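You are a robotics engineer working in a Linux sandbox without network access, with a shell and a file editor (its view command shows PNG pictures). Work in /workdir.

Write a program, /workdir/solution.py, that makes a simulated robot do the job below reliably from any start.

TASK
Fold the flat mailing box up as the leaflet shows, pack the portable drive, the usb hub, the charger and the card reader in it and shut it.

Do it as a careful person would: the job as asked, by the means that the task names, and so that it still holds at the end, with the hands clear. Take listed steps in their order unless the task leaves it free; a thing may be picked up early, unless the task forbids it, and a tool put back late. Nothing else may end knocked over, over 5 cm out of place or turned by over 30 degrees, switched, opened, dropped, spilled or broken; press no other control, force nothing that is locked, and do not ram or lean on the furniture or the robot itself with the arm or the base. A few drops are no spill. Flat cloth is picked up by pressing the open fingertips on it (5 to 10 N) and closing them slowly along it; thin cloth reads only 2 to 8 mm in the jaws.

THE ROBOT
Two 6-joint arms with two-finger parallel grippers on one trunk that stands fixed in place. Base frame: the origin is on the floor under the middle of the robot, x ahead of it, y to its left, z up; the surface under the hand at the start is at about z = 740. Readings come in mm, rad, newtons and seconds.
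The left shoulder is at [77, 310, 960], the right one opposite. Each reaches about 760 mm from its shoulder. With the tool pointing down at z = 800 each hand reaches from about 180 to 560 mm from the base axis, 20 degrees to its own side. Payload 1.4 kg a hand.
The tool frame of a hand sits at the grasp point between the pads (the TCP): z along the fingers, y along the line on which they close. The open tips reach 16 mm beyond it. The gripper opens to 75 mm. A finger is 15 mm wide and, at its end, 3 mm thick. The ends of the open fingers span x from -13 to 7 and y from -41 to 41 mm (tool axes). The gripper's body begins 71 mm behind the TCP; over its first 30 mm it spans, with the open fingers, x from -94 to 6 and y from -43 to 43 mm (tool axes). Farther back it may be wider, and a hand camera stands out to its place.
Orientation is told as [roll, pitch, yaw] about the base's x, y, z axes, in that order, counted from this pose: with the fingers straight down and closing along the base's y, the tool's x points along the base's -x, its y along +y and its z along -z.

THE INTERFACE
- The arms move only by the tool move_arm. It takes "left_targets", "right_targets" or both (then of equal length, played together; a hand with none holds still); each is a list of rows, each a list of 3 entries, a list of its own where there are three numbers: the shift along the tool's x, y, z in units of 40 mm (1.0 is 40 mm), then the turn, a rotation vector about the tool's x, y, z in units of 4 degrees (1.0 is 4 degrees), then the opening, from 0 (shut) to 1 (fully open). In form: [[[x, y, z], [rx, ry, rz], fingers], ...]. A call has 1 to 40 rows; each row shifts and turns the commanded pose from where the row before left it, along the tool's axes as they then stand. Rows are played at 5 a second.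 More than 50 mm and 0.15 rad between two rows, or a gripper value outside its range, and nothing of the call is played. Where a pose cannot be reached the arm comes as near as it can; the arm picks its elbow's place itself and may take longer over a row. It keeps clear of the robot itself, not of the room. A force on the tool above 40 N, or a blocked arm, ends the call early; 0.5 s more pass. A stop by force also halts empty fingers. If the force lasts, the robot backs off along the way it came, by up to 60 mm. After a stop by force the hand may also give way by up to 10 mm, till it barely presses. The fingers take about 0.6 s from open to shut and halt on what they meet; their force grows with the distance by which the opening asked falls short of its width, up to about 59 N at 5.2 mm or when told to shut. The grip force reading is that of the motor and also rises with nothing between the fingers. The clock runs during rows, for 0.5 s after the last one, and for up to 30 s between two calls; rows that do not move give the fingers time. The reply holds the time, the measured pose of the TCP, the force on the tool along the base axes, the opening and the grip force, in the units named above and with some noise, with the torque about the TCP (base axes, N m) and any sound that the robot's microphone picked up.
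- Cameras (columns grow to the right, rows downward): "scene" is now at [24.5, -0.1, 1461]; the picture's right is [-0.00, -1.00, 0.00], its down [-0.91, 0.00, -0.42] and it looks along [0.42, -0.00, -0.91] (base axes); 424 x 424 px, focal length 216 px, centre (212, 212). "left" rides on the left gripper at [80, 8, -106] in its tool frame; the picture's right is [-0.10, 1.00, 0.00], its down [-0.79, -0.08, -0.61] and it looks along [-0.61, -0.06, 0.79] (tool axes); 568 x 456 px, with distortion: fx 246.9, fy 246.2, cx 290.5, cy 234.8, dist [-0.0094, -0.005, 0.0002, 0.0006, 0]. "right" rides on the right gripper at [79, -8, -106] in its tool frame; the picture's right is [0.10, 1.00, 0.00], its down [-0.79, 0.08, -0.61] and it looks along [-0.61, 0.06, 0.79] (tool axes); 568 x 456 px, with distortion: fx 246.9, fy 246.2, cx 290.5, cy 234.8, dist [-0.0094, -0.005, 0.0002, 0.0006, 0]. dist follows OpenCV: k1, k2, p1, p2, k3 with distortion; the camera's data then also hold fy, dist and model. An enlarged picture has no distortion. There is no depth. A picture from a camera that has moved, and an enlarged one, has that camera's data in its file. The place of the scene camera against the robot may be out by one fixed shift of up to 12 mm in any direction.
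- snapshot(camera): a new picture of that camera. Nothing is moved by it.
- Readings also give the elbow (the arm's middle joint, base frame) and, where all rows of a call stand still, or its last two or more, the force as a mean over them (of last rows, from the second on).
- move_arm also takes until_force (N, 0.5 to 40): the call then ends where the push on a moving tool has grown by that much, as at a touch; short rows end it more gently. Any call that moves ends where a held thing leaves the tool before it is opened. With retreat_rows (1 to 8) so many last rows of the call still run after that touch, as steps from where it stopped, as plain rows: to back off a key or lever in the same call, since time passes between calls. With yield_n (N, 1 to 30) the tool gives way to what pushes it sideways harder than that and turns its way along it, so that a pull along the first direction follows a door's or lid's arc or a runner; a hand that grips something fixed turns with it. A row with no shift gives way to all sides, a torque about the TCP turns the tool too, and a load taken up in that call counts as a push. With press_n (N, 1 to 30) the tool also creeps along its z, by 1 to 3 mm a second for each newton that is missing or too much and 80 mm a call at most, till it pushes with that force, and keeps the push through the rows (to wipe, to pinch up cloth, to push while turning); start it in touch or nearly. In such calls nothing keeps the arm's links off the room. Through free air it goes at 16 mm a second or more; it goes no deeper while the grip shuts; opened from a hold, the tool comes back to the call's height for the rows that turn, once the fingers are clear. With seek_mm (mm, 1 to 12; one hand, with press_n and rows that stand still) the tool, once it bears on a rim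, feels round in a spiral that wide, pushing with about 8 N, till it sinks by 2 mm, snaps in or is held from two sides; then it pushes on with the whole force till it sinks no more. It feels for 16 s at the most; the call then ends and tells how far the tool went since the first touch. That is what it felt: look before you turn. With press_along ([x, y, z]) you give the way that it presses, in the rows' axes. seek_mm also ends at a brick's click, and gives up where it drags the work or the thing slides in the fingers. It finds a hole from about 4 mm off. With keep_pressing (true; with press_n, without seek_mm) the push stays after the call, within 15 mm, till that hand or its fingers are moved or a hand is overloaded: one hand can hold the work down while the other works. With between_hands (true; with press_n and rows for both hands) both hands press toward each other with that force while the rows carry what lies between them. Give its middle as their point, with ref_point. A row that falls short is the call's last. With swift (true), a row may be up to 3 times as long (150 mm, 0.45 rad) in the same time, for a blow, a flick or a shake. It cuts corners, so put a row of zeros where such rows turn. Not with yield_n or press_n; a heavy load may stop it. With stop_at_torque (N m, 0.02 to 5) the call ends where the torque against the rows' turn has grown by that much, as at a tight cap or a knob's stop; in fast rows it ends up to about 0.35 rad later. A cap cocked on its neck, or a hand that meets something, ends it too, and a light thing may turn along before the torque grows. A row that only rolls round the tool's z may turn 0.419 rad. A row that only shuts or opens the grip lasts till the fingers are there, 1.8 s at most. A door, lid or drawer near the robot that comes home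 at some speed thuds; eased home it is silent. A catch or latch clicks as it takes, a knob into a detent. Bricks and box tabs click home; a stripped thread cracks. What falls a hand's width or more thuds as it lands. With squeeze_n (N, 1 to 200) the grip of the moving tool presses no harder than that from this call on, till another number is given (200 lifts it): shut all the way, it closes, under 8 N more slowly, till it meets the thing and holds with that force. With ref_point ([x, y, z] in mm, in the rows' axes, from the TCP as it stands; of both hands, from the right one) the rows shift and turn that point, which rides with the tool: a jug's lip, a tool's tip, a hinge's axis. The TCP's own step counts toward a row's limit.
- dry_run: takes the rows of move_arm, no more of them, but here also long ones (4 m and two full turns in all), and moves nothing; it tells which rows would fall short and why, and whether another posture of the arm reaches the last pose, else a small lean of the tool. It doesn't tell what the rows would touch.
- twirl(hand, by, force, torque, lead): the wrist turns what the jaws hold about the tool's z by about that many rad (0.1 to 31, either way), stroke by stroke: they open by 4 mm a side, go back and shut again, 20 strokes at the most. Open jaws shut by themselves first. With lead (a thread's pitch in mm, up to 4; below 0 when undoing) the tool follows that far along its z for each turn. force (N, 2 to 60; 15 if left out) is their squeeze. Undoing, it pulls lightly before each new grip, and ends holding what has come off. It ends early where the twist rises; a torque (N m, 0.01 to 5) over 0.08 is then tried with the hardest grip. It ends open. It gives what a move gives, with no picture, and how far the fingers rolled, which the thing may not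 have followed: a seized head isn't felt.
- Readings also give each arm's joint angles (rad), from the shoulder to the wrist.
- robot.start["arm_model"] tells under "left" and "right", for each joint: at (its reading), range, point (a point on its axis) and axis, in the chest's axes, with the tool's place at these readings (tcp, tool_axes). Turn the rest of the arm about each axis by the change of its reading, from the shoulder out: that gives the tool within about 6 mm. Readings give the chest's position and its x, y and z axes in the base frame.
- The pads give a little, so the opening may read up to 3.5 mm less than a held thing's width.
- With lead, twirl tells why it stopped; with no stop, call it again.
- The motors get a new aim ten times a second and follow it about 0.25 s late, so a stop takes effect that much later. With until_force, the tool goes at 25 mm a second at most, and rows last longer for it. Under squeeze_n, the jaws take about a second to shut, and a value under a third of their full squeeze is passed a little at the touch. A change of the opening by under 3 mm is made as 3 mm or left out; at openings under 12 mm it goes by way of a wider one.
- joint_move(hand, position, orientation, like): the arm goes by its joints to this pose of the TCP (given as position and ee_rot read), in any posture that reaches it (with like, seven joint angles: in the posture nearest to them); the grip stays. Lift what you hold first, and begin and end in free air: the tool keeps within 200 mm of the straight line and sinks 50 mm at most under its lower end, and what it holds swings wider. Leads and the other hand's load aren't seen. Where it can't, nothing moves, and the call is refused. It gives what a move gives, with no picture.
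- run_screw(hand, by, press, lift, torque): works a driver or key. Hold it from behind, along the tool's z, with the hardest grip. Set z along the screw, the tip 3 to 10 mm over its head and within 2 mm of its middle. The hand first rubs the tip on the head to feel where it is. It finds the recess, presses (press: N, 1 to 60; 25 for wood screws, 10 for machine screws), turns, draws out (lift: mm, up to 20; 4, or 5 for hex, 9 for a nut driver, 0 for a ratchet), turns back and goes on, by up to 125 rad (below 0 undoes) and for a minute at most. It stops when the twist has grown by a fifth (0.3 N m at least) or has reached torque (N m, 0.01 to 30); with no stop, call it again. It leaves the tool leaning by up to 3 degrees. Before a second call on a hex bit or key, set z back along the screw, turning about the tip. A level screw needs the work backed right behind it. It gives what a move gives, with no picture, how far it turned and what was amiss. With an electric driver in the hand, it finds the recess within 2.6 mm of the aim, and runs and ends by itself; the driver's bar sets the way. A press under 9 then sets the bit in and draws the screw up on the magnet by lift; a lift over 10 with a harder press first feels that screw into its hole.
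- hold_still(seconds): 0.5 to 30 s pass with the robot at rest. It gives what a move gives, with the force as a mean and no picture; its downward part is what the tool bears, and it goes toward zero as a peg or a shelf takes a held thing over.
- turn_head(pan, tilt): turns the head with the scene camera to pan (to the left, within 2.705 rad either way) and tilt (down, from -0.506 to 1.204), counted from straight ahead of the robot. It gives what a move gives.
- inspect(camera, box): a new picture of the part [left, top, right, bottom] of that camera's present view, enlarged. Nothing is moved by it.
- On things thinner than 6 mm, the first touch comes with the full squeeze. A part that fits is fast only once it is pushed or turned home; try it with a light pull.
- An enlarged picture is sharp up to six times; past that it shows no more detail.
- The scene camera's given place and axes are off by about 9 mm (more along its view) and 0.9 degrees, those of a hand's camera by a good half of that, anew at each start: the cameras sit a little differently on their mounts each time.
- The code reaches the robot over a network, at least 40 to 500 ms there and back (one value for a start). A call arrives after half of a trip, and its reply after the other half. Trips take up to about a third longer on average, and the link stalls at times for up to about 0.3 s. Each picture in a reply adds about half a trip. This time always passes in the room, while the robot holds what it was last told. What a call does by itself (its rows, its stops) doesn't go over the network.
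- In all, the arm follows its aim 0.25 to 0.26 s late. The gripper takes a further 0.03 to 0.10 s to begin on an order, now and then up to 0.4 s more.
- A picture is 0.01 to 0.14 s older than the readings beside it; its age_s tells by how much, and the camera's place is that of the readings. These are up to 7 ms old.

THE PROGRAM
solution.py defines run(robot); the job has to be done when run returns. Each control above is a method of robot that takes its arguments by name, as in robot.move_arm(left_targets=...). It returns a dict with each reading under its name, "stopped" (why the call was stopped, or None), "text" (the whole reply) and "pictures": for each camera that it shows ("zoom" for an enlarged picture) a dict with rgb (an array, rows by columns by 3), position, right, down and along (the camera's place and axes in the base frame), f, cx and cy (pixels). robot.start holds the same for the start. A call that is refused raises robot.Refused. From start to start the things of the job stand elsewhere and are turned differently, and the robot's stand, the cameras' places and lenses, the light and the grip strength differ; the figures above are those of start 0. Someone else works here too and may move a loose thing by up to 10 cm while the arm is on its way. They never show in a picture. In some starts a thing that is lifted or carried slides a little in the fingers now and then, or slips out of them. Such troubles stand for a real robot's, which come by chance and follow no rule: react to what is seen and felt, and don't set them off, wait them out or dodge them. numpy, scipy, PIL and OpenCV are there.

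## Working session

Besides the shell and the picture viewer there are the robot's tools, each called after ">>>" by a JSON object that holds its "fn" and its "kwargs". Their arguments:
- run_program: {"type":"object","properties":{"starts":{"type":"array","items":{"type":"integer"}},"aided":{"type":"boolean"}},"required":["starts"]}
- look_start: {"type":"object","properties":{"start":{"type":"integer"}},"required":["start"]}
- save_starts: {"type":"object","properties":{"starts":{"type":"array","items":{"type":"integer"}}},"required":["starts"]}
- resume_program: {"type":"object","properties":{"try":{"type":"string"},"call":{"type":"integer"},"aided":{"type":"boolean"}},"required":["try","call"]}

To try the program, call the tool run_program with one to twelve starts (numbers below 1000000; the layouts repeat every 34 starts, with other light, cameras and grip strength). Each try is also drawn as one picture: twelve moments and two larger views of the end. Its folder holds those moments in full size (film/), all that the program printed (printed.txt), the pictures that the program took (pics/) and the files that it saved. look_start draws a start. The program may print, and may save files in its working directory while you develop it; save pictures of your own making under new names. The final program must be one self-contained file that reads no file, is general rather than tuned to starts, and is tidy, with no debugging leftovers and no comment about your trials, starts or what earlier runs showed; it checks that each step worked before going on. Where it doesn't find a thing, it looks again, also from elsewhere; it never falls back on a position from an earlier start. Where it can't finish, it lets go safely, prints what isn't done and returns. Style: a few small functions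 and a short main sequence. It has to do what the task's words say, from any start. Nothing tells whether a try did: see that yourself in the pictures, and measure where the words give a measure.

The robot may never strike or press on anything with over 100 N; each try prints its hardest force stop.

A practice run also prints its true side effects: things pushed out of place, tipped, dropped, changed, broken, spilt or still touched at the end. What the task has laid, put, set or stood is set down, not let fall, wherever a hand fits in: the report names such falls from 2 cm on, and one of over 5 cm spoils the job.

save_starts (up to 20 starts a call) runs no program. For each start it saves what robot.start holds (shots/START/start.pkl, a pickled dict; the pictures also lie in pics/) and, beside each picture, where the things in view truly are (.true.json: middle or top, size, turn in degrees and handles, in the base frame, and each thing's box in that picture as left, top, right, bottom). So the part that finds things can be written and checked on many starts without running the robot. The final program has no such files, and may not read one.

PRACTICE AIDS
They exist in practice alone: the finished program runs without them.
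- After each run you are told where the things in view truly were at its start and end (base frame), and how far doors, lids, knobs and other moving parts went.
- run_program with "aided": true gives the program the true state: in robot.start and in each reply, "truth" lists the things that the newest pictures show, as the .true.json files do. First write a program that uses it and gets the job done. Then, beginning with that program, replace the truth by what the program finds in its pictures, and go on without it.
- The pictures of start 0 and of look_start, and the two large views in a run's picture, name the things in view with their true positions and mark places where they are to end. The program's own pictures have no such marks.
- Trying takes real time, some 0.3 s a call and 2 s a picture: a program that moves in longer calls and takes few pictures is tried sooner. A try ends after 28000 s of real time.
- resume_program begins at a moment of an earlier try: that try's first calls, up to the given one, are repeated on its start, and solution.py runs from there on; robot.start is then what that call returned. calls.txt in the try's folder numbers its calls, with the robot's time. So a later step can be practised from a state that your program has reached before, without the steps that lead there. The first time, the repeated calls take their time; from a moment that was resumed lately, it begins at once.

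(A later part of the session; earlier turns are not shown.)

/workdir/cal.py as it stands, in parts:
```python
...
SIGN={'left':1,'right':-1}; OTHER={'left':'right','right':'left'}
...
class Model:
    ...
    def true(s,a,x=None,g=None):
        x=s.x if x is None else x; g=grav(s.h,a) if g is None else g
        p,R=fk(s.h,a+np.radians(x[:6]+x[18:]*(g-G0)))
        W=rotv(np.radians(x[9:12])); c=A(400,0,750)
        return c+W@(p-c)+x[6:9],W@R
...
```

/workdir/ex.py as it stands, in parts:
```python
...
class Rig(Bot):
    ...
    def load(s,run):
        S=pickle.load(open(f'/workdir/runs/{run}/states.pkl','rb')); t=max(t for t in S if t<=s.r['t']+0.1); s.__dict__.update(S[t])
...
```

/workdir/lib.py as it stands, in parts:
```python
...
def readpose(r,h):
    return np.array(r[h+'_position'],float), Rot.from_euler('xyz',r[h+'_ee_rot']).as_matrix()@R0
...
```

>>> {"fn": "resume_program", "kwargs": {"try": "runs/038_start0", "call": 194, "aided": true}}

```text
start 0: the program ran to its end; ended at 461 s after 28 calls; force stops 0; side effects: parcel is still touched; picture: runs/041_start0/film.png
truly, at the start (base frame, mm): flat mailing box middle [350.0, -32.0, 741.0], turned -90.0 degrees; portable drive middle [295.0, 263.0, 748.0], turned -107.0 degrees; flat mailing box inside top [352.0, -32.0, 743.0], turned -90.0 degrees; usb hub middle [529.0, 177.0, 749.0], turned -27.0 degrees; charger middle [278.0, -281.0, 750.0], turned 28.0 degrees; card reader middle [498.0, -258.0, 748.0], turned -143.0 degrees; key brush middle [245.0, 445.0, 781.0], turned -90.0 degrees; lens pen middle [245.0, 505.0, 773.0], turned -90.0 degrees; flat mailing box right side middle [350.0, -156.0, 741.0], turned to 0.0 degrees (shut 90.0, open 0.0); flat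 mailing box right front ear middle [253.0, -156.0, 741.0], turned to -0.0 degrees (shut 90.0, open 0.0); air bulb middle [245.0, 385.0, 784.0], turned -90.0 degrees; flat mailing box front wall middle [256.0, -32.0, 741.0], turned to -0.0 degrees (shut 90.0, open 0.0); flat mailing box wall top middle [230.0, -32.0, 741.0], turned to -0.0 degrees (shut 90.0, open 0.0); flat mailing box inner wall middle [205.0, -32.0, 741.0], turned to 0.0 degrees (shut 90.0, open 0.0); flat mailing box right back ear middle [444.0, -156.0, 741.0], turned to 0.0 degrees (shut 90.0, open 0.0); flat mailing box back wall middle [445.0, -32.0, 741.0], turned to -0.0 degrees (shut 90.0, open 0.0)
truly, at the end (base frame, mm): flat mailing box middle [355.0, -32.0, 741.0], turned -91.0 degrees; portable drive middle [295.0, 263.0, 748.0], turned -107.0 degrees; flat mailing box inside top [357.0, -32.0, 743.0], turned -91.0 degrees; usb hub middle [529.0, 177.0, 749.0], turned -27.0 degrees; charger middle [278.0, -281.0, 750.0], turned 28.0 degrees; card reader middle [498.0, -258.0, 748.0], turned -143.0 degrees; flat mailing box left back ear middle [424.0, 43.0, 764.0], turned to 92.1 degrees (shut 90.0, open 0.0); flat mailing box back wall middle [450.0, -34.0, 741.0], turned to 0.2 degrees (shut 90.0, open 0.0); flat mailing box left side middle [357.0, 69.0, 764.0], turned to 89.4 degrees (shut 90.0, open 0.0); flat mailing box right lid wing middle [540.0, -149.0, 742.0], turned to 0.1 degrees (shut 90.0, open 0.0); flat mailing box lid middle [539.0, -35.0, 742.0], turned to -0.1 degrees (shut 90.0, open 0.0); flat mailing box right back ear middle [421.0, -110.0, 764.0], turned to 92.0 degrees (shut 90.0, open 0.0); flat mailing box inner wall middle [291.0, -31.0, 764.0], turned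 to 87.3 degrees (shut 90.0, open 0.0); flat mailing box front wall middle [284.0, -31.0, 764.0], turned to 89.4 degrees (shut 90.0, open 0.0); flat mailing box wall top middle [287.0, -31.0, 786.0], turned to 91.8 degrees (shut 90.0, open 0.0); flat mailing box right side middle [354.0, -134.0, 764.0], turned to 89.4 degrees (shut 90.0, open 0.0)
truly, parts that move: flat mailing box right side turns from 90 (shut) to 0 (open) degrees: 0 at the start, 0 to 89.4 on the way, 89.4 at the end; flat mailing box right front ear turns from 90 (shut) to 0 (open) degrees: -0 at the start, -0 to 89.6 on the way, 89.6 at the end; flat mailing box front wall turns from 90 (shut) to 0 (open) degrees: -0 at the start, -0 to 89.4 on the way, 89.4 at the end; flat mailing box wall top turns from 90 (shut) to 0 (open) degrees: -0 at the start, -0 to 91.9 on the way, 91.8 at the end; flat mailing box inner wall turns from 90 (shut) to 0 (open) degrees: 0 at the start, 0 to 87.3 on the way, 87.3 at the end; flat mailing box right back ear turns from 90 (shut) to 0 (open) degrees: 0 at the start, 0 to 92 on the way, 92 at the end; flat mailing box back wall turns from 90 (shut) to 0 (open) degrees: -0 at the start, -0 to 13.3 on the way, 0.2 at the end; flat mailing box left side turns from 90 (shut) to 0 (open) degrees: 89.4 at the start, 89.4 to 89.4 on the way, 89.4 at the end
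resync left [ 0.4 -0.2  0.1] [-0.1 -0.  -0.1]
resync right [ 0.3  0.2 -0.1] [ 0.1 -0.   0. ]
edge z0.7 r [ 198.6 -126.6    1.1] lag [ 3.  -7.9 -0. ] F [ -2 -10   3] FW=89 IW=87 LBE=92 LS=89 RBE=92 RS=89 WT=92 | 352,-29,741 y-3 t0
5 r [ 202.7 -123.9   21.1] lag [ -2.5 -10.6  -1.4] F [ 0 -6 -2] BW=6 FW=89 IW=87 LBE=92 LS=89 L=2 RBE=92 RLW=5 RS=89 WT=92 | 354,-31,741 y-1 t0
15 r [ 196.3 -122.8   47. ] lag [ -3.  -11.7  -1.1] F [ 3 -5 -1] BW=13 FW=89 IW=87 LBE=92 LS=89 L=8 RBE=92 RLW=8 RS=89 WT=92 | 355,-31,741 y-1 t0
30 r [165.1 -80.4  89.1] lag [ 12.4 -54.1 -13.3] F [2 1 0] FW=89 IW=87 LBE=92 LS=89 L=-1 RBE=92 RS=89 WT=92 | 355,-31,741 y-1 t0
50 r [127.7 -83.2 119. ] lag [ 17.9 -51.3 -11.3] F [-1  0  0] FW=89 IW=87 LBE=92 LS=89 L=-1 RBE=92 RFE=90 RS=89 WT=92 | 355,-31,741 y-1 t0
70 r [ 88.1 -88.5 137. ] lag [ 16.5 -46.  -10.5] F [1 1 0] FW=89 IW=87 LBE=92 LS=89 RBE=92 RFE=90 RS=89 WT=92 | 355,-32,741 y-1 t0
TEXT ['right hand out of reach, approached as far as the arm can: row 5 (row 5: the arm would meet the other arm; short by 5.0 mm and 0.0 rad)']
86 r [ 62.5 -90.5 139.4] lag [  6.3 -44.   -8.6] F [ 1 -1  0] FW=89 IW=87 LBE=92 LS=89 RBE=92 RFE=90 RS=89 WT=92 | 355,-32,741 y-1 t0
rel r [ 160.1 -152.8  101.8] lag [-7.3 -1.7  0.7] F [1 0 0] FW=89 IW=87 LBE=92 LS=89 RBE=92 RS=89 WT=92 | 355,-32,741 y-1 t0
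TEXT ['the left forearm leant on something, up to 10 N']
10 r [184.7 -64.1  13.8] lag [-5.   4.1  7.8] F [-2 -1  1] FW=89 IW=87 LBE=92 LS=89 RBE=92 WT=92 | 355,-32,741 y-1 t0
0 r [180.9 -65.8   2.2] lag [0.7 5.8 0.4] F [-1 -1 17] FW=89 IW=87 LBE=92 LS=89 RBE=92 WT=92 | 355,-32,741 y-1 t0
up r [165.9 -64.6  62.3] lag [-10.9   4.6  10.7] F [ 2  0 -3] FW=89 IW=87 LBE=92 LS=89 RBE=92 RS=89 WT=92 | 355,-32,741 y-1 t0
wait r [165.9 -64.7  62.2] lag [-10.9   4.7  10.8] F [ 3  0 -4] FW=89 IW=87 LBE=92 LS=89 RBE=92 RS=89 WT=92 | 355,-32,741 y-1 t0
wait r [165.9 -64.8  62.2] lag [-10.9   4.8  10.8] F [ 2 -1 -4] FW=89 IW=87 LBE=92 LS=89 RBE=92 RS=89 WT=92 | 355,-32,741 y-1 t0
wait r [165.9 -64.8  62.3] lag [-10.9   4.8  10.7] F [ 3  0 -4] FW=89 IW=87 LBE=92 LS=89 RBE=92 RS=89 WT=92 | 355,-32,741 y-1 t0
```

```bash
cd /workdir; cat > coll.py <<'E'
from cal import *
def chain(a,b,r,n): return [(*(A(*a)+(A(*b)-A(*a))*k),r) for k in np.linspace(0,1,n)]
HAND=np.array(chain((-44,0,-166),(-44,0,-105),36,4)+chain((-20,-25,-86),(-20,25,-86),24,3)+chain((-72,-25,-86),(-72,25,-86),24,3)+chain((0,0,-150),(70,0,-115),13,5)+[(82,0,-108,26)]+chain((0,0,10),(-30,0,-55),10,4))
def balls(h,a):
    p,R,pts,ax=fk(h,a,True)
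    return np.r_[np.c_[p+HAND[:,:3]@R.T,HAND[:,3]],chain(pts[2],pts[3],42,8),chain(pts[3],pts[4],48,3)]
def gap(al,ar,who=False):
    L,R=balls('left',al),balls('right',ar); D=np.linalg.norm(L[:,None,:3]-R[:,:3],axis=2)-L[:,None,3]-R[:,3]
    return (D.min(),np.unravel_index(D.argmin(),D.shape)) if who else D.min()
if __name__=='__main__':
    import sys
    for run in sys.argv[1:]:
        log,ml=pickle.load(open(f'runs/{run}_start0/log.pkl','rb')); cur={}; out=[]
        for h in SIGN:
            if log: cur[h]=ik(h,*readpose(log[0]['read'],h))[0]
        for h,ac,am,F,T in ml:
            cur[h]=am
            if len(cur)==2: g,w=gap(cur['left'],cur['right'],True); out.append(f'{g:.0f}({w[0]},{w[1]})')
        print(run,' '.join(out))
E
python3 coll.py 032 036 037 041 040 026; python3 - <<'E'
import json,glob
for f in sorted(glob.glob('/workdir/shots/0/pics/*scene.true.json')):
    d=json.load(open(f)); d=d if isinstance(d,list) else d.get('things',d)
    for t in d:
        if 'wing' in t['name'] or 'flap' in t['name'] or 'lid' in t['name'] or 'right side' in t['name']: print(t)
E
grep -h "wing\|flap" runs/040_start0/pics/*.json | head -3; python3 - <<'E'
import pickle
log,ml=pickle.load(open('/workdir/runs/040_start0/log.pkl','rb'))
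for l in log[:2]:
    for n,t in l['truth'].items():
        if 'wing' in n or 'flap' in n or n in('lid','flat mailing box','right side'): print(t)
E
```

```text
032 158(4,9) 157(4,9) 150(15,9) 155(15,9) 158(15,9) 93(15,9) 45(4,9) 48(4,9) 81(15,9) 64(15,7) 37(15,7) 34(15,8) 32(15,8) 31(15,8) 29(15,8) 28(15,8) 27(15,8) 25(15,8) 22(15,8) 21(15,7) 21(15,7) 21(15,7) 20(15,7) 21(15,7) 21(15,7) 21(15,7) 22(15,7) 22(15,7) 21(15,7) 21(15,7) 21(15,7) 22(15,7) 22(15,7) 43(29,7)
036 50(4,7) 35(15,30) 43(15,30) 43(15,30) 45(15,30) 49(15,30) 50(4,7) 49(4,7) 50(4,7) 122(15,28) 121(15,28) 123(15,30)
037 25(15,7) 25(15,7) 25(15,7) 26(15,7) 26(15,7) 27(15,7) 27(15,7) 27(15,7) 27(15,7) 43(15,7)
041 278(28,6) 280(28,6) 75(9,15) 70(9,15) 59(9,15) 57(9,15) 65(9,15) 78(9,15) 57(30,15) 50(29,15) 46(9,16) 39(30,16) 100(29,15) 101(29,15) -0(9,15) -0(9,15) 8(30,15)
040 365(4,6) 368(28,6) 371(28,6) 133(7,15) 131(7,15) 119(7,15) 118(7,15) 123(7,15) 120(7,15) 138(7,16) 118(7,16) 107(7,16) 105(7,16) 178(7,16) 179(7,16) 63(7,15) 64(7,15) 73(7,15)
026 96(4,7) 76(15,7) 81(15,7) 138(4,9) 135(4,9) 126(4,9) 125(4,9) 124(4,9) 122(4,9) 120(4,9) 117(4,9) 113(4,9) 108(4,9) 72(4,16) 139(4,9) 139(4,9) 137(4,9) 167(4,9) 167(4,9) 184(4,9) 87(15,7) 67(15,9) 58(15,7) 58(15,7) 58(15,7) 56(15,7) 57(15,7) 58(15,7) 58(15,7) 57(15,7) 82(15,7)
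{'name': 'flat mailing box right side', 'centre': [350.0, -156.0, 741.0], 'moves': 'turns', 'axis': [-1.0, 0.0, 0.0], 'pivot': [350.0, -133.0, 741.0], 'now': 0.0, 'shut_open': [90.0, 0.0], 'box': [247, 192, 262, 226]}
{'name': 'flat mailing box', 'centre': [352.0, -29.0, 741.0], 'size': [203.0, 143.0, 3.0], 'yaw': -93.0, 'tilt': 0, 'foot_top_z': [740.0, 743.0]}
{'name': 'flat mailing box right side', 'centre': [347.0, -130.0, 764.0], 'moves': 'turns', 'axis': [-1.0, 0.05, 0.0], 'pivot': [347.0, -130.0, 741.0], 'now': 89.4, 'shut_open': [90.0, 0.0]}
{'name': 'flat mailing box', 'centre': [352.0, -29.0, 741.0], 'size': [203.0, 143.0, 3.0], 'yaw': -93.0, 'tilt': 0, 'foot_top_z': [740.0, 743.0]}
{'name': 'flat mailing box right side', 'centre': [347.0, -130.0, 764.0], 'moves': 'turns', 'axis': [-1.0, 0.05, 0.0], 'pivot': [347.0, -130.0, 741.0], 'now': 89.4, 'shut_open': [90.0, 0.0]}
```

```bash
cd /workdir; ls; wc -l *.py; cat lib.py
```

```text
__pycache__
cal.py
cal0.pkl
cal9.pkl
coll.py
dev.py
ex.py
fake.py
last.sh
lib.py
mont.py
pics
runs
shots
solution.py
start0
steps.py
t1.py
t2.py
t3.py
t4.py
t5.py
t6.py
t7.py
t8.py
tmp
vis.py
   95 cal.py
   19 coll.py
   22 dev.py
  114 ex.py
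   21 fake.py
   77 lib.py
   15 mont.py
   11 solution.py
  140 steps.py
   22 t1.py
   39 t2.py
   35 t3.py
    6 t4.py
   14 t5.py
    7 t6.py
   11 t7.py
   16 t8.py
   84 vis.py
  748 total
import numpy as np, cv2, pickle
from scipy.spatial.transform import Rotation as Rot
R0=np.diag([-1.,1,-1])
np.set_printoptions(precision=1,suppress=True,linewidth=160)
def rotv(v): return Rot.from_rotvec(v).as_matrix()
def logr(R): return Rot.from_matrix(R).as_rotvec()
def Rx(d): return rotv([np.radians(d),0,0])
def Ry(d): return rotv([0,np.radians(d),0])
def Rz(d): return rotv([0,0,np.radians(d)])
def A(*x): return np.array(x,float)
def readpose(r,h):
    return np.array(r[h+'_position'],float), Rot.from_euler('xyz',r[h+'_ee_rot']).as_matrix()@R0
class Bot:
    def __init__(s,robot):
        s.robot=robot; s.r=robot.start; s.log=[]
        s.cmd={h:list(readpose(s.r,h))+[min(1,s.r[h+'_opening']/75)] for h in ('left','right')}
    def pose(s,h): return readpose(s.r,h)
    def rows(s,h,way):
        p,R,_=s.cmd[h]; out=[]
        for q,Q,g in way:
            out.append([(R.T@(q-p)/40).tolist(),(np.degrees(logr(R.T@Q))/4).tolist(),float(g)]); p,R=q,Q
        return out
    def play(s,ways,**kw):
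        ways={h:[q for a,c in zip([s.cmd[h]]+list(w),w) for q in s.line(h,*c,step=48,turn=8.4,frm=a)] for h,w in ways.items()}
        n=max(len(w) for w in ways.values())
        ways={h:list(w)+[w[-1]]*(n-len(w)) for h,w in ways.items()}
        for i in range(0,n,40):
            s.r=s.robot.move_arm(**{h+'_targets':s.rows(h,w[i:i+40]) for h,w in ways.items()},**kw)
            extra=[l for l in s.r['text'].split('\n') if not l.startswith(('left_','right_','t:','chest','head','stops so far')) and 'joints allow' not in l]
            if extra: print('TEXT',extra)
            for h,w in ways.items():
                s.cmd[h]=list(w[i:i+40][-1])
                if s.r['stopped']: s.cmd[h][:2]=s.pose(h)
            if s.r['stopped']: raise RuntimeError(s.r['stopped'])
        return s.r
    def line(s,h,p=None,R=None,g=None,step=35,turn=7.5,frm=None):
        p0,Q0,g0=frm or s.cmd[h]
        p=p0 if p is None else np.asarray(p,float); R=Q0 if R is None else R; g=g0 if g is None else g
        w=logr(Q0.T@R)
        n=max(1,int(np.ceil(max(np.linalg.norm(p-p0)/step,np.degrees(np.linalg.norm(w))/turn))))
        return [(p0+(p-p0)*k/n,Q0@rotv(w*k/n),g) for k in range(1,n+1)]
    def go(s,h,p=None,R=None,g=None,step=35,turn=7.5,**kw):
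        return s.play({h:s.line(h,p,R,g,step,turn)},**kw)
    def snap(s,cam,tag=None,box=None):
        r=s.robot.inspect(camera=cam,box=box) if box else s.robot.snapshot(camera=cam)
        pic=r['pictures']['zoom' if box else cam]
        s.truth={t['name'].replace('flat mailing box ',''):t for t in r.get('truth',[])}
        s.log.append(dict(tag=tag,cam=cam,pic=pic,read={k:v for k,v in s.r.items() if k not in('pictures','text','truth')},truth=s.truth,cmd={h:list(v) for h,v in s.cmd.items()}))
        return pic
    def save(s): pickle.dump(s.log,open('log.pkl','wb'))
    def show(s,h,tag=''):
        p,R=s.pose(h); print(tag,h[0],p,'cmd-p',s.cmd[h][0]-p,'dR',np.degrees(logr(s.cmd[h][1]@R.T)),'F',np.array(s.r[h+'_wrist_force']),'o',s.r[h+'_opening'])

# ---------------- kinematics
BASE={'left':A(60,300,960),'right':A(60,-300,960)}
LO=A(-2.5,-1.536,0.035,-1.536,-1.536,-2.059); HI=A(2.5,2.059,3.054,1.536,1.536,2.059)
def joints(r,h):
    q=r[h+'_joint angles']; s=1 if h=='left' else -1
    return A(-s*q[0],q[1],q[3],q[4],s*(q[5]-np.pi/2),s*q[6])
def fk(h,a,full=False):
    ex,ey,ez=np.eye(3); p=BASE[h].copy(); pts=[p]; axes=[ez]
    R=rotv(ez*a[0])
    for off,ax,ang in (((20,0,0),ey,a[1]),((0,0,264),ey,a[2]-np.pi/2),((245,0,60),ey,a[3]-np.pi/2),((0,0,-74),ex,a[4]),((0,0,0),ez,a[5])):
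        p=p+R@off; pts.append(p); axes.append(R@ax); R=R@rotv(ax*ang)
    p=p+R@A(-44,0,-166.3)
    return (p,R@R0,np.array(pts),np.array(axes)) if full else (p,R@R0)
def ik(h,p,R):
    W=p-R@A(44,0,166.3)-BASE[h]
    a1=np.arctan2(W[1],W[0]); M=rotv([0,0,-a1])@R@R0
    a5=np.arcsin(np.clip(-M[1,2],-1,1)); th=np.arctan2(M[0,2],M[2,2]); a6=np.arctan2(M[1,0],M[1,1])
    x=np.hypot(W[0],W[1])-20+74*np.sin(th); z=W[2]+74*np.cos(th)
    d=np.hypot(x,z); L1,L2=264,np.hypot(245,60)
    c=(d*d-L1*L1-L2*L2)/(2*L1*L2); bend=np.arccos(np.clip(c,-1,1))
    a2=np.arctan2(x,z)-np.arctan2(L2*np.sin(bend),L1+L2*np.cos(bend))
    a3=bend+np.arctan2(60,245)
    a=A(a1,a2,a3,th-a2-a3+np.pi,a5,a6)
    return a,min((a-LO).min(),(HI-a).min(),bend-0.25 if c<1 else -0.25-(c-1))
```

```bash
cd /workdir; cat ex.py; cat steps.py
```

```text
import copy
from cal import *
BAND=np.radians([0.25,0.7,0.5,0.35,0.35,0.3])
TIP=A(0,0,16)
KJ=A(80,80,80,10,10,10)*1000
Z3=np.zeros(3)
class W:
    """aim of a hand: fingertip place p, axes R, opening g, force F on the work, point of the tool that p means"""
    def __init__(s,p,R,g,F=Z3,at=TIP): s.p=A(*p); s.R=R; s.g=g; s.F=A(*F); s.at=A(*at)
    def but(s,**k):
        d=dict(s.__dict__); d.update(k)
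        if 'at' in k and 'p' not in k: d['p']=s.p+d['R']@(A(*k['at'])-s.at)
        return W(**d)
def between(a,b,step,turn,dF=2.5):
    a=a.but(at=b.at); w=logr(a.R.T@b.R)
    n=max(1,int(np.ceil(max(np.linalg.norm(b.p-a.p)/step,np.degrees(np.linalg.norm(w))/turn,np.linalg.norm(b.F-a.F)/dF)-1e-6)))
    return [W(a.p+(b.p-a.p)*k/n,a.R@rotv(w*k/n),b.g,a.F+(b.F-a.F)*k/n,b.at) for k in range(1,n+1)]
class Rig(Bot):
    def __init__(s,robot,cal):
        super().__init__(robot); D=pickle.load(open(cal,'rb'))
        s.box=D['box'].copy(); s.M={h:D[h] for h in SIGN}; s.fric={h:np.zeros(6) for h in SIGN}
        s.aim={h:W(*s.tip(h,TIP),s.cmd[h][2]) for h in SIGN}; s.last={h:ik(h,*s.pose(h))[0] for h in SIGN}
        s.T={}; s.mlog=[]; s.states={}
    def frame(s): return A(s.box[0],s.box[1],TABLE),Rz(s.box[2])
    def tip(s,h,at=None):
        at=s.aim[h].at if at is None else at
        p,R=s.M[h].true(ik(h,*s.pose(h))[0]); o,B=s.frame()
        return B.T@(p+R@at-o),B.T@R
    def solve(s,h,w):
        o,B=s.frame(); a,m=s.M[h].command(o+B@(w.p-w.R@w.at),B@w.R)
        p,R,pts,ax=fk(h,a,True); d=np.cross(ax,p+R@w.at-pts)@(B@w.F)/KJ
        if min(m,(a+d-LO).min(),(HI-a-d).min())<0.02: raise RuntimeError(f'{h} cannot reach {w.p} {np.degrees(a)} {np.degrees(d)}')
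        return a,d
    def path(s,h,*pts,step=30,turn=6,dF=2.5):
        w=[s.aim[h]]
        for q in pts:
            q=q if isinstance(q,W) else w[-1].but(**q) if isinstance(q,dict) else w[-1].but(p=q)
            w+=between(w[-1],q,step,turn,dF)
        return w[1:]
    def run(s,ways,comp=1,**kw):
        out={}
        for h,way in ways.items():
            o=[]
            for w in way:
                a,d=s.solve(h,w)
                s.fric[h]=np.clip(s.fric[h]+4*(a-s.last[h]),-BAND,BAND); s.last[h]=a
                o.append((*fk(h,a+d+comp*s.fric[h]),w.g))
            out[h]=o; s.aim[h]=way[-1]
        r=s.play(out,**kw)
        for h in ways: s.mlog.append((h,ik(h,*s.cmd[h][:2])[0],ik(h,*s.pose(h))[0],r[h+'_wrist_force'],r[h+'_wrist_torque']))
        if r['stopped']:
            for h in ways: s.aim[h]=s.aim[h].but(p=s.tip(h)[0],R=s.tip(h)[1],F=Z3); s.last[h]=ik(h,*s.pose(h))[0]; s.fric[h]=np.zeros(6)
        s.keep(); return r
    def move(s,h,*pts,step=30,turn=6,dF=2.5,**kw): return s.run({h:s.path(h,*pts,step=step,turn=turn,dF=dF)},**kw)
    def jmove(s,**tg):
        ways={}
        for h,w in tg.items():
            a,_=s.solve(h,w)
            ways[h]=jway(s,h,a,w.g); s.aim[h]=w; s.last[h]=a; s.fric[h]=np.zeros(6)
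        s.play(ways); s.keep()
    def park(s,*hs):
        s.play({h:jway(s,h,park_joints(h)) for h in hs})
        for h in hs: s.aim[h]=W(*s.tip(h,TIP),s.cmd[h][2]); s.last[h]=park_joints(h); s.fric[h]=np.zeros(6)
    def ang(s):
        T={t['name'].replace('flat mailing box ',''):t for t in s.r.get('truth',[])}; s.T=T
        sh=lambda n:''.join(w[0] for w in n.split()).upper()
        o=' '.join(f"{sh(n)}={t['now']:.0f}" for n,t in sorted(T.items()) if 'now' in t and abs(t['now'])>0.6)
        t=T.get('flat mailing box')
        return o+(f" | {t['centre'][0]:.0f},{t['centre'][1]:.0f},{t['centre'][2]:.0f} y{t['yaw']+90:.0f} t{t['tilt']}" if t else '')
    def say(s,h,tag=''):
        p,R=s.tip(h); o,B=s.frame(); snd=[f'{k}:{v}' for k,v in s.r.items() if 'sound' in k or 'hear' in k]
        print(tag,h[0],p,'lag',s.aim[h].p-p,'F',(B.T@s.r[h+'_wrist_force']).round().astype(int),s.ang(),*snd)
    def top(s,tag=None,c=(20,0,20),r=62):
        if not hasattr(s,'scam'): s.scam=s.snap('scene')
        o,B=s.frame(); q=proj(s.scam,*campose(s.scam),o+B@A(*c))
        return s.snap('scene',tag,[int(q[0]-r),int(q[1]-r),int(q[0]+r),int(q[1]+r)])
    def save(s): pickle.dump((s.log,s.mlog),open('log.pkl','wb')); pickle.dump(s.states,open('states.pkl','wb'))
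    def keep(s): s.states[round(s.r['t'],1)]=copy.deepcopy({k:v for k,v in s.__dict__.items() if k in('box','box0','t0','fric','aim','last','cmd')})
    def load(s,run):
        S=pickle.load(open(f'/workdir/runs/{run}/states.pkl','rb')); t=max(t for t in S if t<=s.r['t']+0.1); s.__dict__.update(S[t])
def ori(yaw=0,pitch=0,roll=0): return Rz(yaw)@Ry(pitch)@Rx(roll)@R0
def sync(b):
    """practice only: follow the true box"""
    b.ang(); t=b.T.get('flat mailing box')
    if t is None: return
    now=A(t['centre'][0],t['centre'][1],t['yaw']+90)
    if not hasattr(b,'t0'): b.t0=now; b.box0=b.box.copy(); return
    setbox(b,b.box0+now-b.t0)
def resume(b,**aims):
    for h,F in aims.items():
        w=b.aim[h].but(g=0,F=F); b.aim[h]=w
def setbox(b,new):
    o,B=b.frame(); b.box=A(*new); o2,B2=b.frame()
    for h in SIGN:
        w=b.aim[h]; b.aim[h]=w.but(p=B2.T@(o+B@w.p-o2),R=B2.T@B@w.R,F=B2.T@B@w.F)
def cs(t): return np.cos(np.radians(t)),np.sin(np.radians(t))
def resync(b,h,up=0):
    """make the commanded pose known again"""
    if up:
        p,R,g=b.cmd[h]; b.go(h,p+A(0,0,up))
    p,R=b.pose(h)
    b.r=b.robot.joint_move(hand=h,position=p.tolist(),orientation=Rot.from_matrix(R@R0).as_euler('xyz').tolist(),like=b.r[h+'_joint angles'])
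    g=b.cmd[h][2]; g=0 if g<0.02 else g
    b.cmd[h]=[p,R,g]; b.aim[h]=W(*b.tip(h,TIP),g); b.last[h]=ik(h,p,R)[0]; b.fric[h]=np.zeros(6)
    print('resync',h,b.pose(h)[0]-p,np.degrees(logr(b.pose(h)[1]@R.T)))
def stiffness(b,h,w):
    a,_=b.solve(h,w.but(F=Z3)); p,R,pts,ax=fk(h,a,True); J=np.cross(ax,p+R@w.at-pts)@b.frame()[1]
    return np.linalg.inv(J.T@(J/KJ[:,None]))
def track(b,h,legs,step=6,gain=0.7,limit=5,bias=Z3,**kw):
    """follow legs of aims, learning from each leg's lag how much more force the work needs"""
    for leg in legs:
        b.move(h,*[w.but(F=w.F+bias) for w in leg],step=step,**kw); b.say(h,f'track {bias}')
        bias=np.clip(bias+gain*stiffness(b,h,leg[-1])@(leg[-1].p-b.tip(h)[0]),-limit,limit)
    return bias
from ex import *
UP=A(0,0,1)
def hold(b,h,u=0,v=55,F=22,pitch=-10,yaw=0,lean=15):
    sg=SIGN[h]; w=W((u,sg*v,70),Rx(-lean*sg)@ori(-yaw*sg,pitch),0)
    b.move(h,b.aim[h].but(F=Z3)); p=b.aim[h].p
    b.move(h,A(p[0],p[1],max(p[2],70)),w,A(u,sg*v,12)); b.move(h,A(u,sg*v,3),dict(F=(0,0,-F)),step=10,dF=4)
def unhold(b,h,to=None):
    p=b.aim[h].p
    b.move(h,dict(F=Z3),A(p[0],p[1],70),*([to] if to is not None else []),dF=5)
def both(b,h,pts,opts,**kw):
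    o=OTHER[h]; w=b.path(h,*pts,**kw); a0=b.aim[o]; a1=a0.but(**opts); n=len(w)
    return b.run({h:w,o:[a1.but(F=a0.F+(a1.F-a0.F)*(k+1)/n) for k in range(n)]})
def lift_side(b,h,u=0,F=13,lean=-2):
    sg=SIGN[h]; d=A(0,-sg,0); e=A(u,146.7*sg,0); R=ori(0,0,-lean*sg); at=(0,-2*sg,16); F0=b.aim[OTHER[h]].F
    b.move(h,W(e-8*d+70*UP,R,0,at=at),e-8*d+10*UP); b.move(h,dict(p=e-7*d,F=-4*UP),e,step=8); z=b.tip(h)[0][2]
    both(b,h,[dict(p=e+z*UP,F=F*d-3*UP)],dict(F=F0-0.5*F*d),dF=2); b.say(h,f'edge z{z:.1f}')
    def arc(t,f,ft=0):
        c,s=cs(t); return dict(p=A(u,sg*(101.6+45*c),z+45*s),F=f*(c*d-s*UP)+ft*(s*d+c*UP))
    b.move(h,arc(0,F),arc(10,F,3),arc(20,F,5),arc(30,F,5),arc(40,F,5),arc(52,F-1,5),step=1.5,dF=1); b.say(h,'52')
    both(b,h,[arc(35,3,1),dict(p=e-8*d+20*UP,F=Z3)],dict(F=F0),step=8,dF=3); b.say(h,'rel')
    return z
def set_side(b,h,z,u=0,F=22,top=164):
    sg=SIGN[h]; d=A(0,-sg,0); e=A(u,146.7*sg,0)
    def st(t,f,r=36,fr=0):
        c,s=cs(t); return dict(p=A(u,sg*(101.6+r*c+2*s),1.3+r*s-3*c),F=f*A(0,-sg*s,c)+fr*(c*d-s*UP))
    b.move(h,dict(p=e-6*d+(z+2)*UP,R=ori(0,0,-30*sg)),dict(p=e+2*d+(z+2)*UP,F=3*d),step=6); b.say(h,'under')
    b.move(h,st(20,4,41,4),st(30,4,40,4),st(45,5,38,2),st(60,5),dict(st(70,4),R=ori(0,0,-20*sg)),step=5); b.say(h,'70')
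    b.move(h,*[st(t,4) for t in range(80,131,10)],st(140,8),st(150,F*0.7),st(top,F),step=8); b.say(h,'over')
    b.move(h,st(130,2),st(110,0),A(u,sg*110,60),step=12,dF=4); b.say(h,'rel')
def can(b,h,w,m=0.06):
    try: a,d=b.solve(h,w)
    except RuntimeError: return False
    return min((a-LO).min(),(HI-a).min())>m
def wall_frame(h,side):
    sg=SIGN[h]; c,s=cs(side); return A(0,sg*c,s),A(0,-sg*s,c),Rx(-sg*(90-side))
def fold_ear(b,h,end,start=-22,top=160,flip=False,side=82,hgt=26):
    sg=SIGN[h]; a,n,L=wall_frame(h,side); d=A(end,0,0); ax=np.cross(d,n); P=A(end*68.2,sg*101.6,1.3)
    r=47 if end<0 and not flip else 35
    def st(t,g,f=0,ahead=0):
        Q=rotv(ax*np.radians(t)); lean=(18 if flip else -10 if end>0 else 0)*np.clip((110-t)/70,0,1)
        R=L@Ry(lean)@ori(180*flip)
        return W(P+hgt*a+Q@d*r+n*np.clip((t-100)/10,0,5),rotv(ax*np.radians(t+ahead))@R,g/75,f*Q@np.cross(ax,d),at=(3,0,16))
    def ok(t,g,f=0):
        return next(w for k in range(0,33,3) for w in [st(t,g,f,k)] if can(b,h,w) and can(b,h,w.but(p=w.p+45*UP)))
    w=ok(start,36 if flip else 48); b.jmove(**{h:w.but(p=w.p+45*UP)}); b.move(h,w); b.say(h,'down')
    b.move(h,ok(start+5,24),ok(start+12,12),ok(start+20,6),turn=7); b.say(h,'fork')
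    ts=[t for t in range(start+25,top+1,5) if can(b,h,st(t,6,1.5))]
    b.move(h,*[st(t,6,1.5) for t in ts],turn=7); b.say(h,f'ear{ts[-1]}')
    e=0.57*(ts[-1]-10); w=ok(e,6); b.move(h,*[ok(t,6) for t in np.linspace(ts[-1],e,6)],w.but(g=0.4),w.but(g=0.4,p=w.p+45*UP),turn=8); b.say(h,'rel')
    return int(e)
def ears(b,h):
    fold_ear(b,h,1); pinch_ear(b,h); fold_ear(b,h,-1,fold_ear(b,h,-1),flip=True)
def pinch_ear(b,h,side=85,r=34,hgt=24):
    sg=SIGN[h]; a,n,L=wall_frame(h,side); d=A(1,0,0); P=A(68.2,sg*101.6,1.3); R=L@ori(0,-8)
    def st(t,out,g=None):
        c,s=cs(t); gap=r*s+out+2.6
        return W(P+hgt*a+d*r*c+n*(gap/2-out-1.3),R,(gap if g is None else g)/75,at=(6.5,0,16))
    w=st(55,12); b.jmove(**{h:w.but(p=w.p+40*UP)}); b.move(h,w); b.say(h,'down')
    b.move(h,st(70,10),st(90,8),st(110,5),st(130,2),step=8); b.say(h,'130')
    b.move(h,st(145,0),st(160,0),st(175,0,0),st(175,0,0),st(175,0,0),step=8); b.say(h,f"flat {b.r[h+'_opening']}")
    w=st(130,4); b.move(h,st(160,2),st(145,3),w,st(110,4),st(90,4),st(75,4),step=10); b.move(h,b.aim[h].p+40*UP); b.say(h,'rel')
def grip_side(b,h,u=0,side=84,F=3):
    sg=SIGN[h]; a,n,L=wall_frame(h,side); w=W(A(u,sg*101.6,1.3)+22*a,L@ori(0,-8),0.5)
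    b.move(h,w.but(p=w.p+50*UP),w); b.move(h,dict(g=0)); b.move(h,dict(F=-F*UP)); b.say(h,f"grip {b.r[h+'_opening']}")
def ungrip(b,h):
    b.move(h,dict(F=Z3),dict(g=0.4),dict(g=0.4),dict(g=0.4),b.aim[h].p+50*UP)
def flap(end,t,psi,r,hinge=48):
    c,s=cs(t); c2,s2=cs(t+psi)
    return A(end*(71.6+hinge*c+(r-hinge)*c2),0,1.3+hinge*s+(r-hinge)*s2),A(-end*s2,0,c2)
def lift_end(b,h,end,r,v,F,steps,pitch=0,lean=8,up=1,ft=3.5):
    sg=SIGN[h]; d=A(0,-sg,0); F0=b.aim[OTHER[h]].F
    def arc(t,psi,f,ft=0,out=0):
        p,T=flap(end,t,psi,r); return dict(p=p+A(0,sg*(v+out),z),F=f*d+ft*T)
    z=0; e=arc(0,0,0)['p']*[1,1,0]
    b.move(h,W(e-9*d+70*UP,ori(0,pitch,-lean*sg),0,at=(0,-2*sg,16)),e-9*d+10*UP); b.move(h,dict(p=e-8*d,F=-4*UP),e-4*d,step=8); z=b.tip(h)[0][2]-1.3
    t,psi=steps[0]; b.aim[h]=b.aim[h].but(at=(0,-2*sg,17-up))
    both(b,h,[dict(p=A(*(arc(t,psi,0)['p'][:2]),z+up+0.3),F=F*d-3*UP)],dict(F=F0-0.5*F*d),dF=2); b.say(h,f'edge z{z:.1f}')
    for t,psi in steps[1:]:
        b.move(h,arc(t,psi,F+psi/20,ft+psi/18),step=2.5 if t<=10 else 5,dF=0.7); b.say(h,(t,psi))
        if b.aim[h].p[1]*sg-b.tip(h)[0][1]*sg>20: break
    both(b,h,[arc(t*0.8,psi*0.5,F*0.5,1),arc(t*0.6,psi*0.4,0,0,3),arc(t*0.6,psi*0.4,0,0,18)],dict(F=F0),step=10,dF=3); b.say(h,'rel')
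def roll_over(b,h,v=-70):
    sg=SIGN[h]; R=ori(-90*sg)
    def st(u,z,g=0,F=Z3): return W((u-g/2,v,z),R,g/75,F)
    def arc(psi,g,f,rho=34):
        c,s=cs(psi); return st(-70+rho*s-(1.3+3*(g==0))*c,46.3+rho*c+1.3*s,g,f*A(c,0,-s))
    b.move(h,A(*b.aim[h].p[:2],115)); b.jmove(**{h:st(-135,115)}); b.move(h,st(-151,95),st(-151,58)); b.say(h,'behind')
    b.move(h,st(-140,60,0,(1,0,1)),st(-120,71,0,(2,0,1)),st(-100,77,0,(3,0,0)),step=8)
    bias=track(b,h,[[arc(0,0,3.5),arc(15,0,4.5)],[arc(35,0,5)],[arc(55,0,6)],[arc(70,0,6.5),arc(80,0,7)],[arc(81+k,8+8*k,7) for k in range(7)]])
    b.move(h,st(-36,38,56,(0,0,-9)),st(-36,33,48,(0,0,-9)),st(-36,28,40,(0,0,-9)),step=4); b.say(h,'down')
    b.move(h,st(-37,22,36,(0,0,-8)),st(-40,18,33,(0,0,-6)),step=4); b.say(h,'down')
    for g in (24,16,12,8,4):
        b.move(h,st(-73+max(g,9.4)/2+g/2,20,g),step=3); b.say(h,f"{g} o{b.r[h+'_opening']} f{b.r[h+'_finger_force']}")
    b.move(h,dict(g=0.3),dict(g=0.3),dict(g=0.3)); b.say(h,'open'); b.move(h,b.aim[h].p+70*UP); b.say(h,'rel')
def curl(b,h,v=-55,d=14):
    sg=SIGN[h]; C=A(-7.5,0,16); S=C+d*A(-.707,0,-.707)
    def edge(t,psi,pitch,F,at=S,r=95):
        p,T=flap(-1,t,psi,r); return W(p-1.3*T+A(0,v,0),Rx(-12*sg)@ori(0,pitch),0,F,at)
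    w=edge(46,0,3,Z3); b.move(h,A(*b.aim[h].p[:2],115)); b.move(h,w.but(p=w.p+A(-12,0,30)),w.but(p=w.p+A(-10,0,0))); b.say(h,'behind')
    b.move(h,edge(55,0,3,(1.5,0,-0.5)),edge(70,2,5,(2.5,0,-1)),edge(85,8,12,(3,0,-2)),edge(90,26,20,(2.5,0,-7)),edge(90,42,20,(2,0,-6)),edge(90,60,20,(2,0,-5)),step=6); b.say(h,'edge')
    b.move(h,edge(90,75,20,(2,0,-7.5),C,81),edge(90,90,18,(1.5,0,-9),C,81),edge(90,100,18,(1,0,-13),C,81),step=5); b.say(h,'press')
    b.move(h,edge(80,80,20,(0,0,-3),C,81),edge(60,60,20,Z3,C,95),A(-110,v,105),step=10); b.say(h,'rel')
def tuck_in(b,h,v=-70,g=50):
    sg=SIGN[h]; R=ori(-90*sg); c=A(-69,v,46.3); at=A(0,-g/2-1.5,16)
    def face(t,psi,F,rho=41):
        p,T=flap(-1,t,psi,48+rho); return W(p-2.8*T+A(0,v,0),R,g/75,F,at)
    w=face(52,40,Z3); b.jmove(**{h:w.but(p=w.p+A(-16,0,25))}); b.move(h,w.but(p=w.p+A(-14,0,0))); b.say(h,'behind')
    b.move(h,face(64,42,(1,0,-0.3)),face(78,46,(2,0,-1.3)),face(87,52,(2.5,0,-3)),step=6); f=4; goal=0
    for k in range(16):
        d=b.tip(h)[0]-c; th=np.degrees(np.arctan2(d[0],d[2]))%360; b.say(h,f'th{th:.0f} r{np.hypot(d[0],d[2]):.0f} f{f:.1f}')
        if th>142: break
        if k: f=np.clip(f+(goal-th-3)*0.2,5,12)
        goal=th+12; co,si=cs(goal); c2,s2=cs(th+6+np.interp(th,[60,110,140],[8,0,0])); rho=np.interp(goal,[90,130,175],[39,36,34])
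        b.move(h,W(c+rho*A(si,0,co),R,g/75,f*A(c2,0,-s2),at),step=4)
def squeeze(b,h):
    p=b.tip(h)[0]; v=b.aim[h].p[1]
    b.move(h,dict(p=A(-46,v,7),F=(-2.5,0,-5)),step=3); b.say(h,'low')
    b.move(h,dict(p=A(-46,v,6),F=(-5,0,0)),step=3); b.say(h,'level')
    for g in (40,32):
        b.move(h,dict(g=g/75,at=(0,-g/2-1.5,16),p=b.aim[h].p,F=(-np.clip((g-20)*0.5,0,5),0,0)),step=3); b.say(h,f"{g} o{b.r[h+'_opening']} f{b.r[h+'_finger_force']}")
    for k in range(8):
        o=b.r[h+'_opening']; b.move(h,dict(g=0,at=(0,0,16),p=A(-73+min(o,24)/2,v,7),F=Z3),step=3); b.say(h,f"o{b.r[h+'_opening']} f{b.r[h+'_finger_force']}")
    b.move(h,dict(g=0.4),dict(g=0.4),dict(g=0.4)); b.say(h,'open'); b.move(h,b.aim[h].p+70*UP); b.say(h,'rel')
def lift_back(b,h,r=130,F=9):
    sg=SIGN[h]; d=A(0,-sg,0); F0=b.aim[OTHER[h]].F; at=(0,-2*sg,16)
    def arc(t,f,ft=0,out=0,z=0):
        p,T=flap(1,t,min(t,8),r,45); return W(p+A(0,sg*(134.5+out),z),Rx(-min(2+t/3,12)*sg)@ori(0,-9+t/10),0,f*d+ft*T,at)
    w=arc(0,0,0,9,-1.3); b.jmove(**{h:w.but(p=w.p+70*UP)}); b.move(h,w.but(p=w.p+10*UP)); b.move(h,w.but(F=-4*UP),w.p+5*d,step=8); z=b.tip(h)[0][2]
    both(b,h,[arc(0,F,-3,0,z-1)],dict(F=F0-0.7*F*d),dF=2); b.say(h,f'edge z{z:.1f}')
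    for t in (5,15,30,50,70,86):
        b.move(h,*[arc(k,F,2.2,0,z-1) for k in np.arange(t-5 if t<=5 else t-10,t+1,5)[1:]],step=4 if t<=5 else 10,dF=1); b.say(h,t)
    both(b,h,[arc(75,F,1),arc(60,F*0.7,0.5),arc(48,2),arc(46,0,0,3),arc(46,0,0,20)],dict(F=F0),step=15,dF=3); b.say(h,'rel')
def flatten(b,h,v=20):
    sg=SIGN[h]
    def st(t,f,up=0):
        p,T=flap(1,t,0,110); return W(p+A(0,sg*v,0)+(1.3+up)*T,Rx(-15*sg)@ori(0,-20),0,-f*T)
    b.jmove(**{h:st(60,0,30)}); b.move(h,st(50,0),st(40,1),st(30,2),st(20,2.5),st(10,2.5),step=10); b.say(h,'10')
    b.move(h,st(0,4),st(0,15),step=10,dF=4); b.say(h,'0')
    b.move(h,st(0,3),st(10,0),st(25,0),st(40,0),step=10,dF=4); b.say(h,'up')
    for k in range(3): b.r=b.robot.hold_still(seconds=2); b.say(h,'wait')
```

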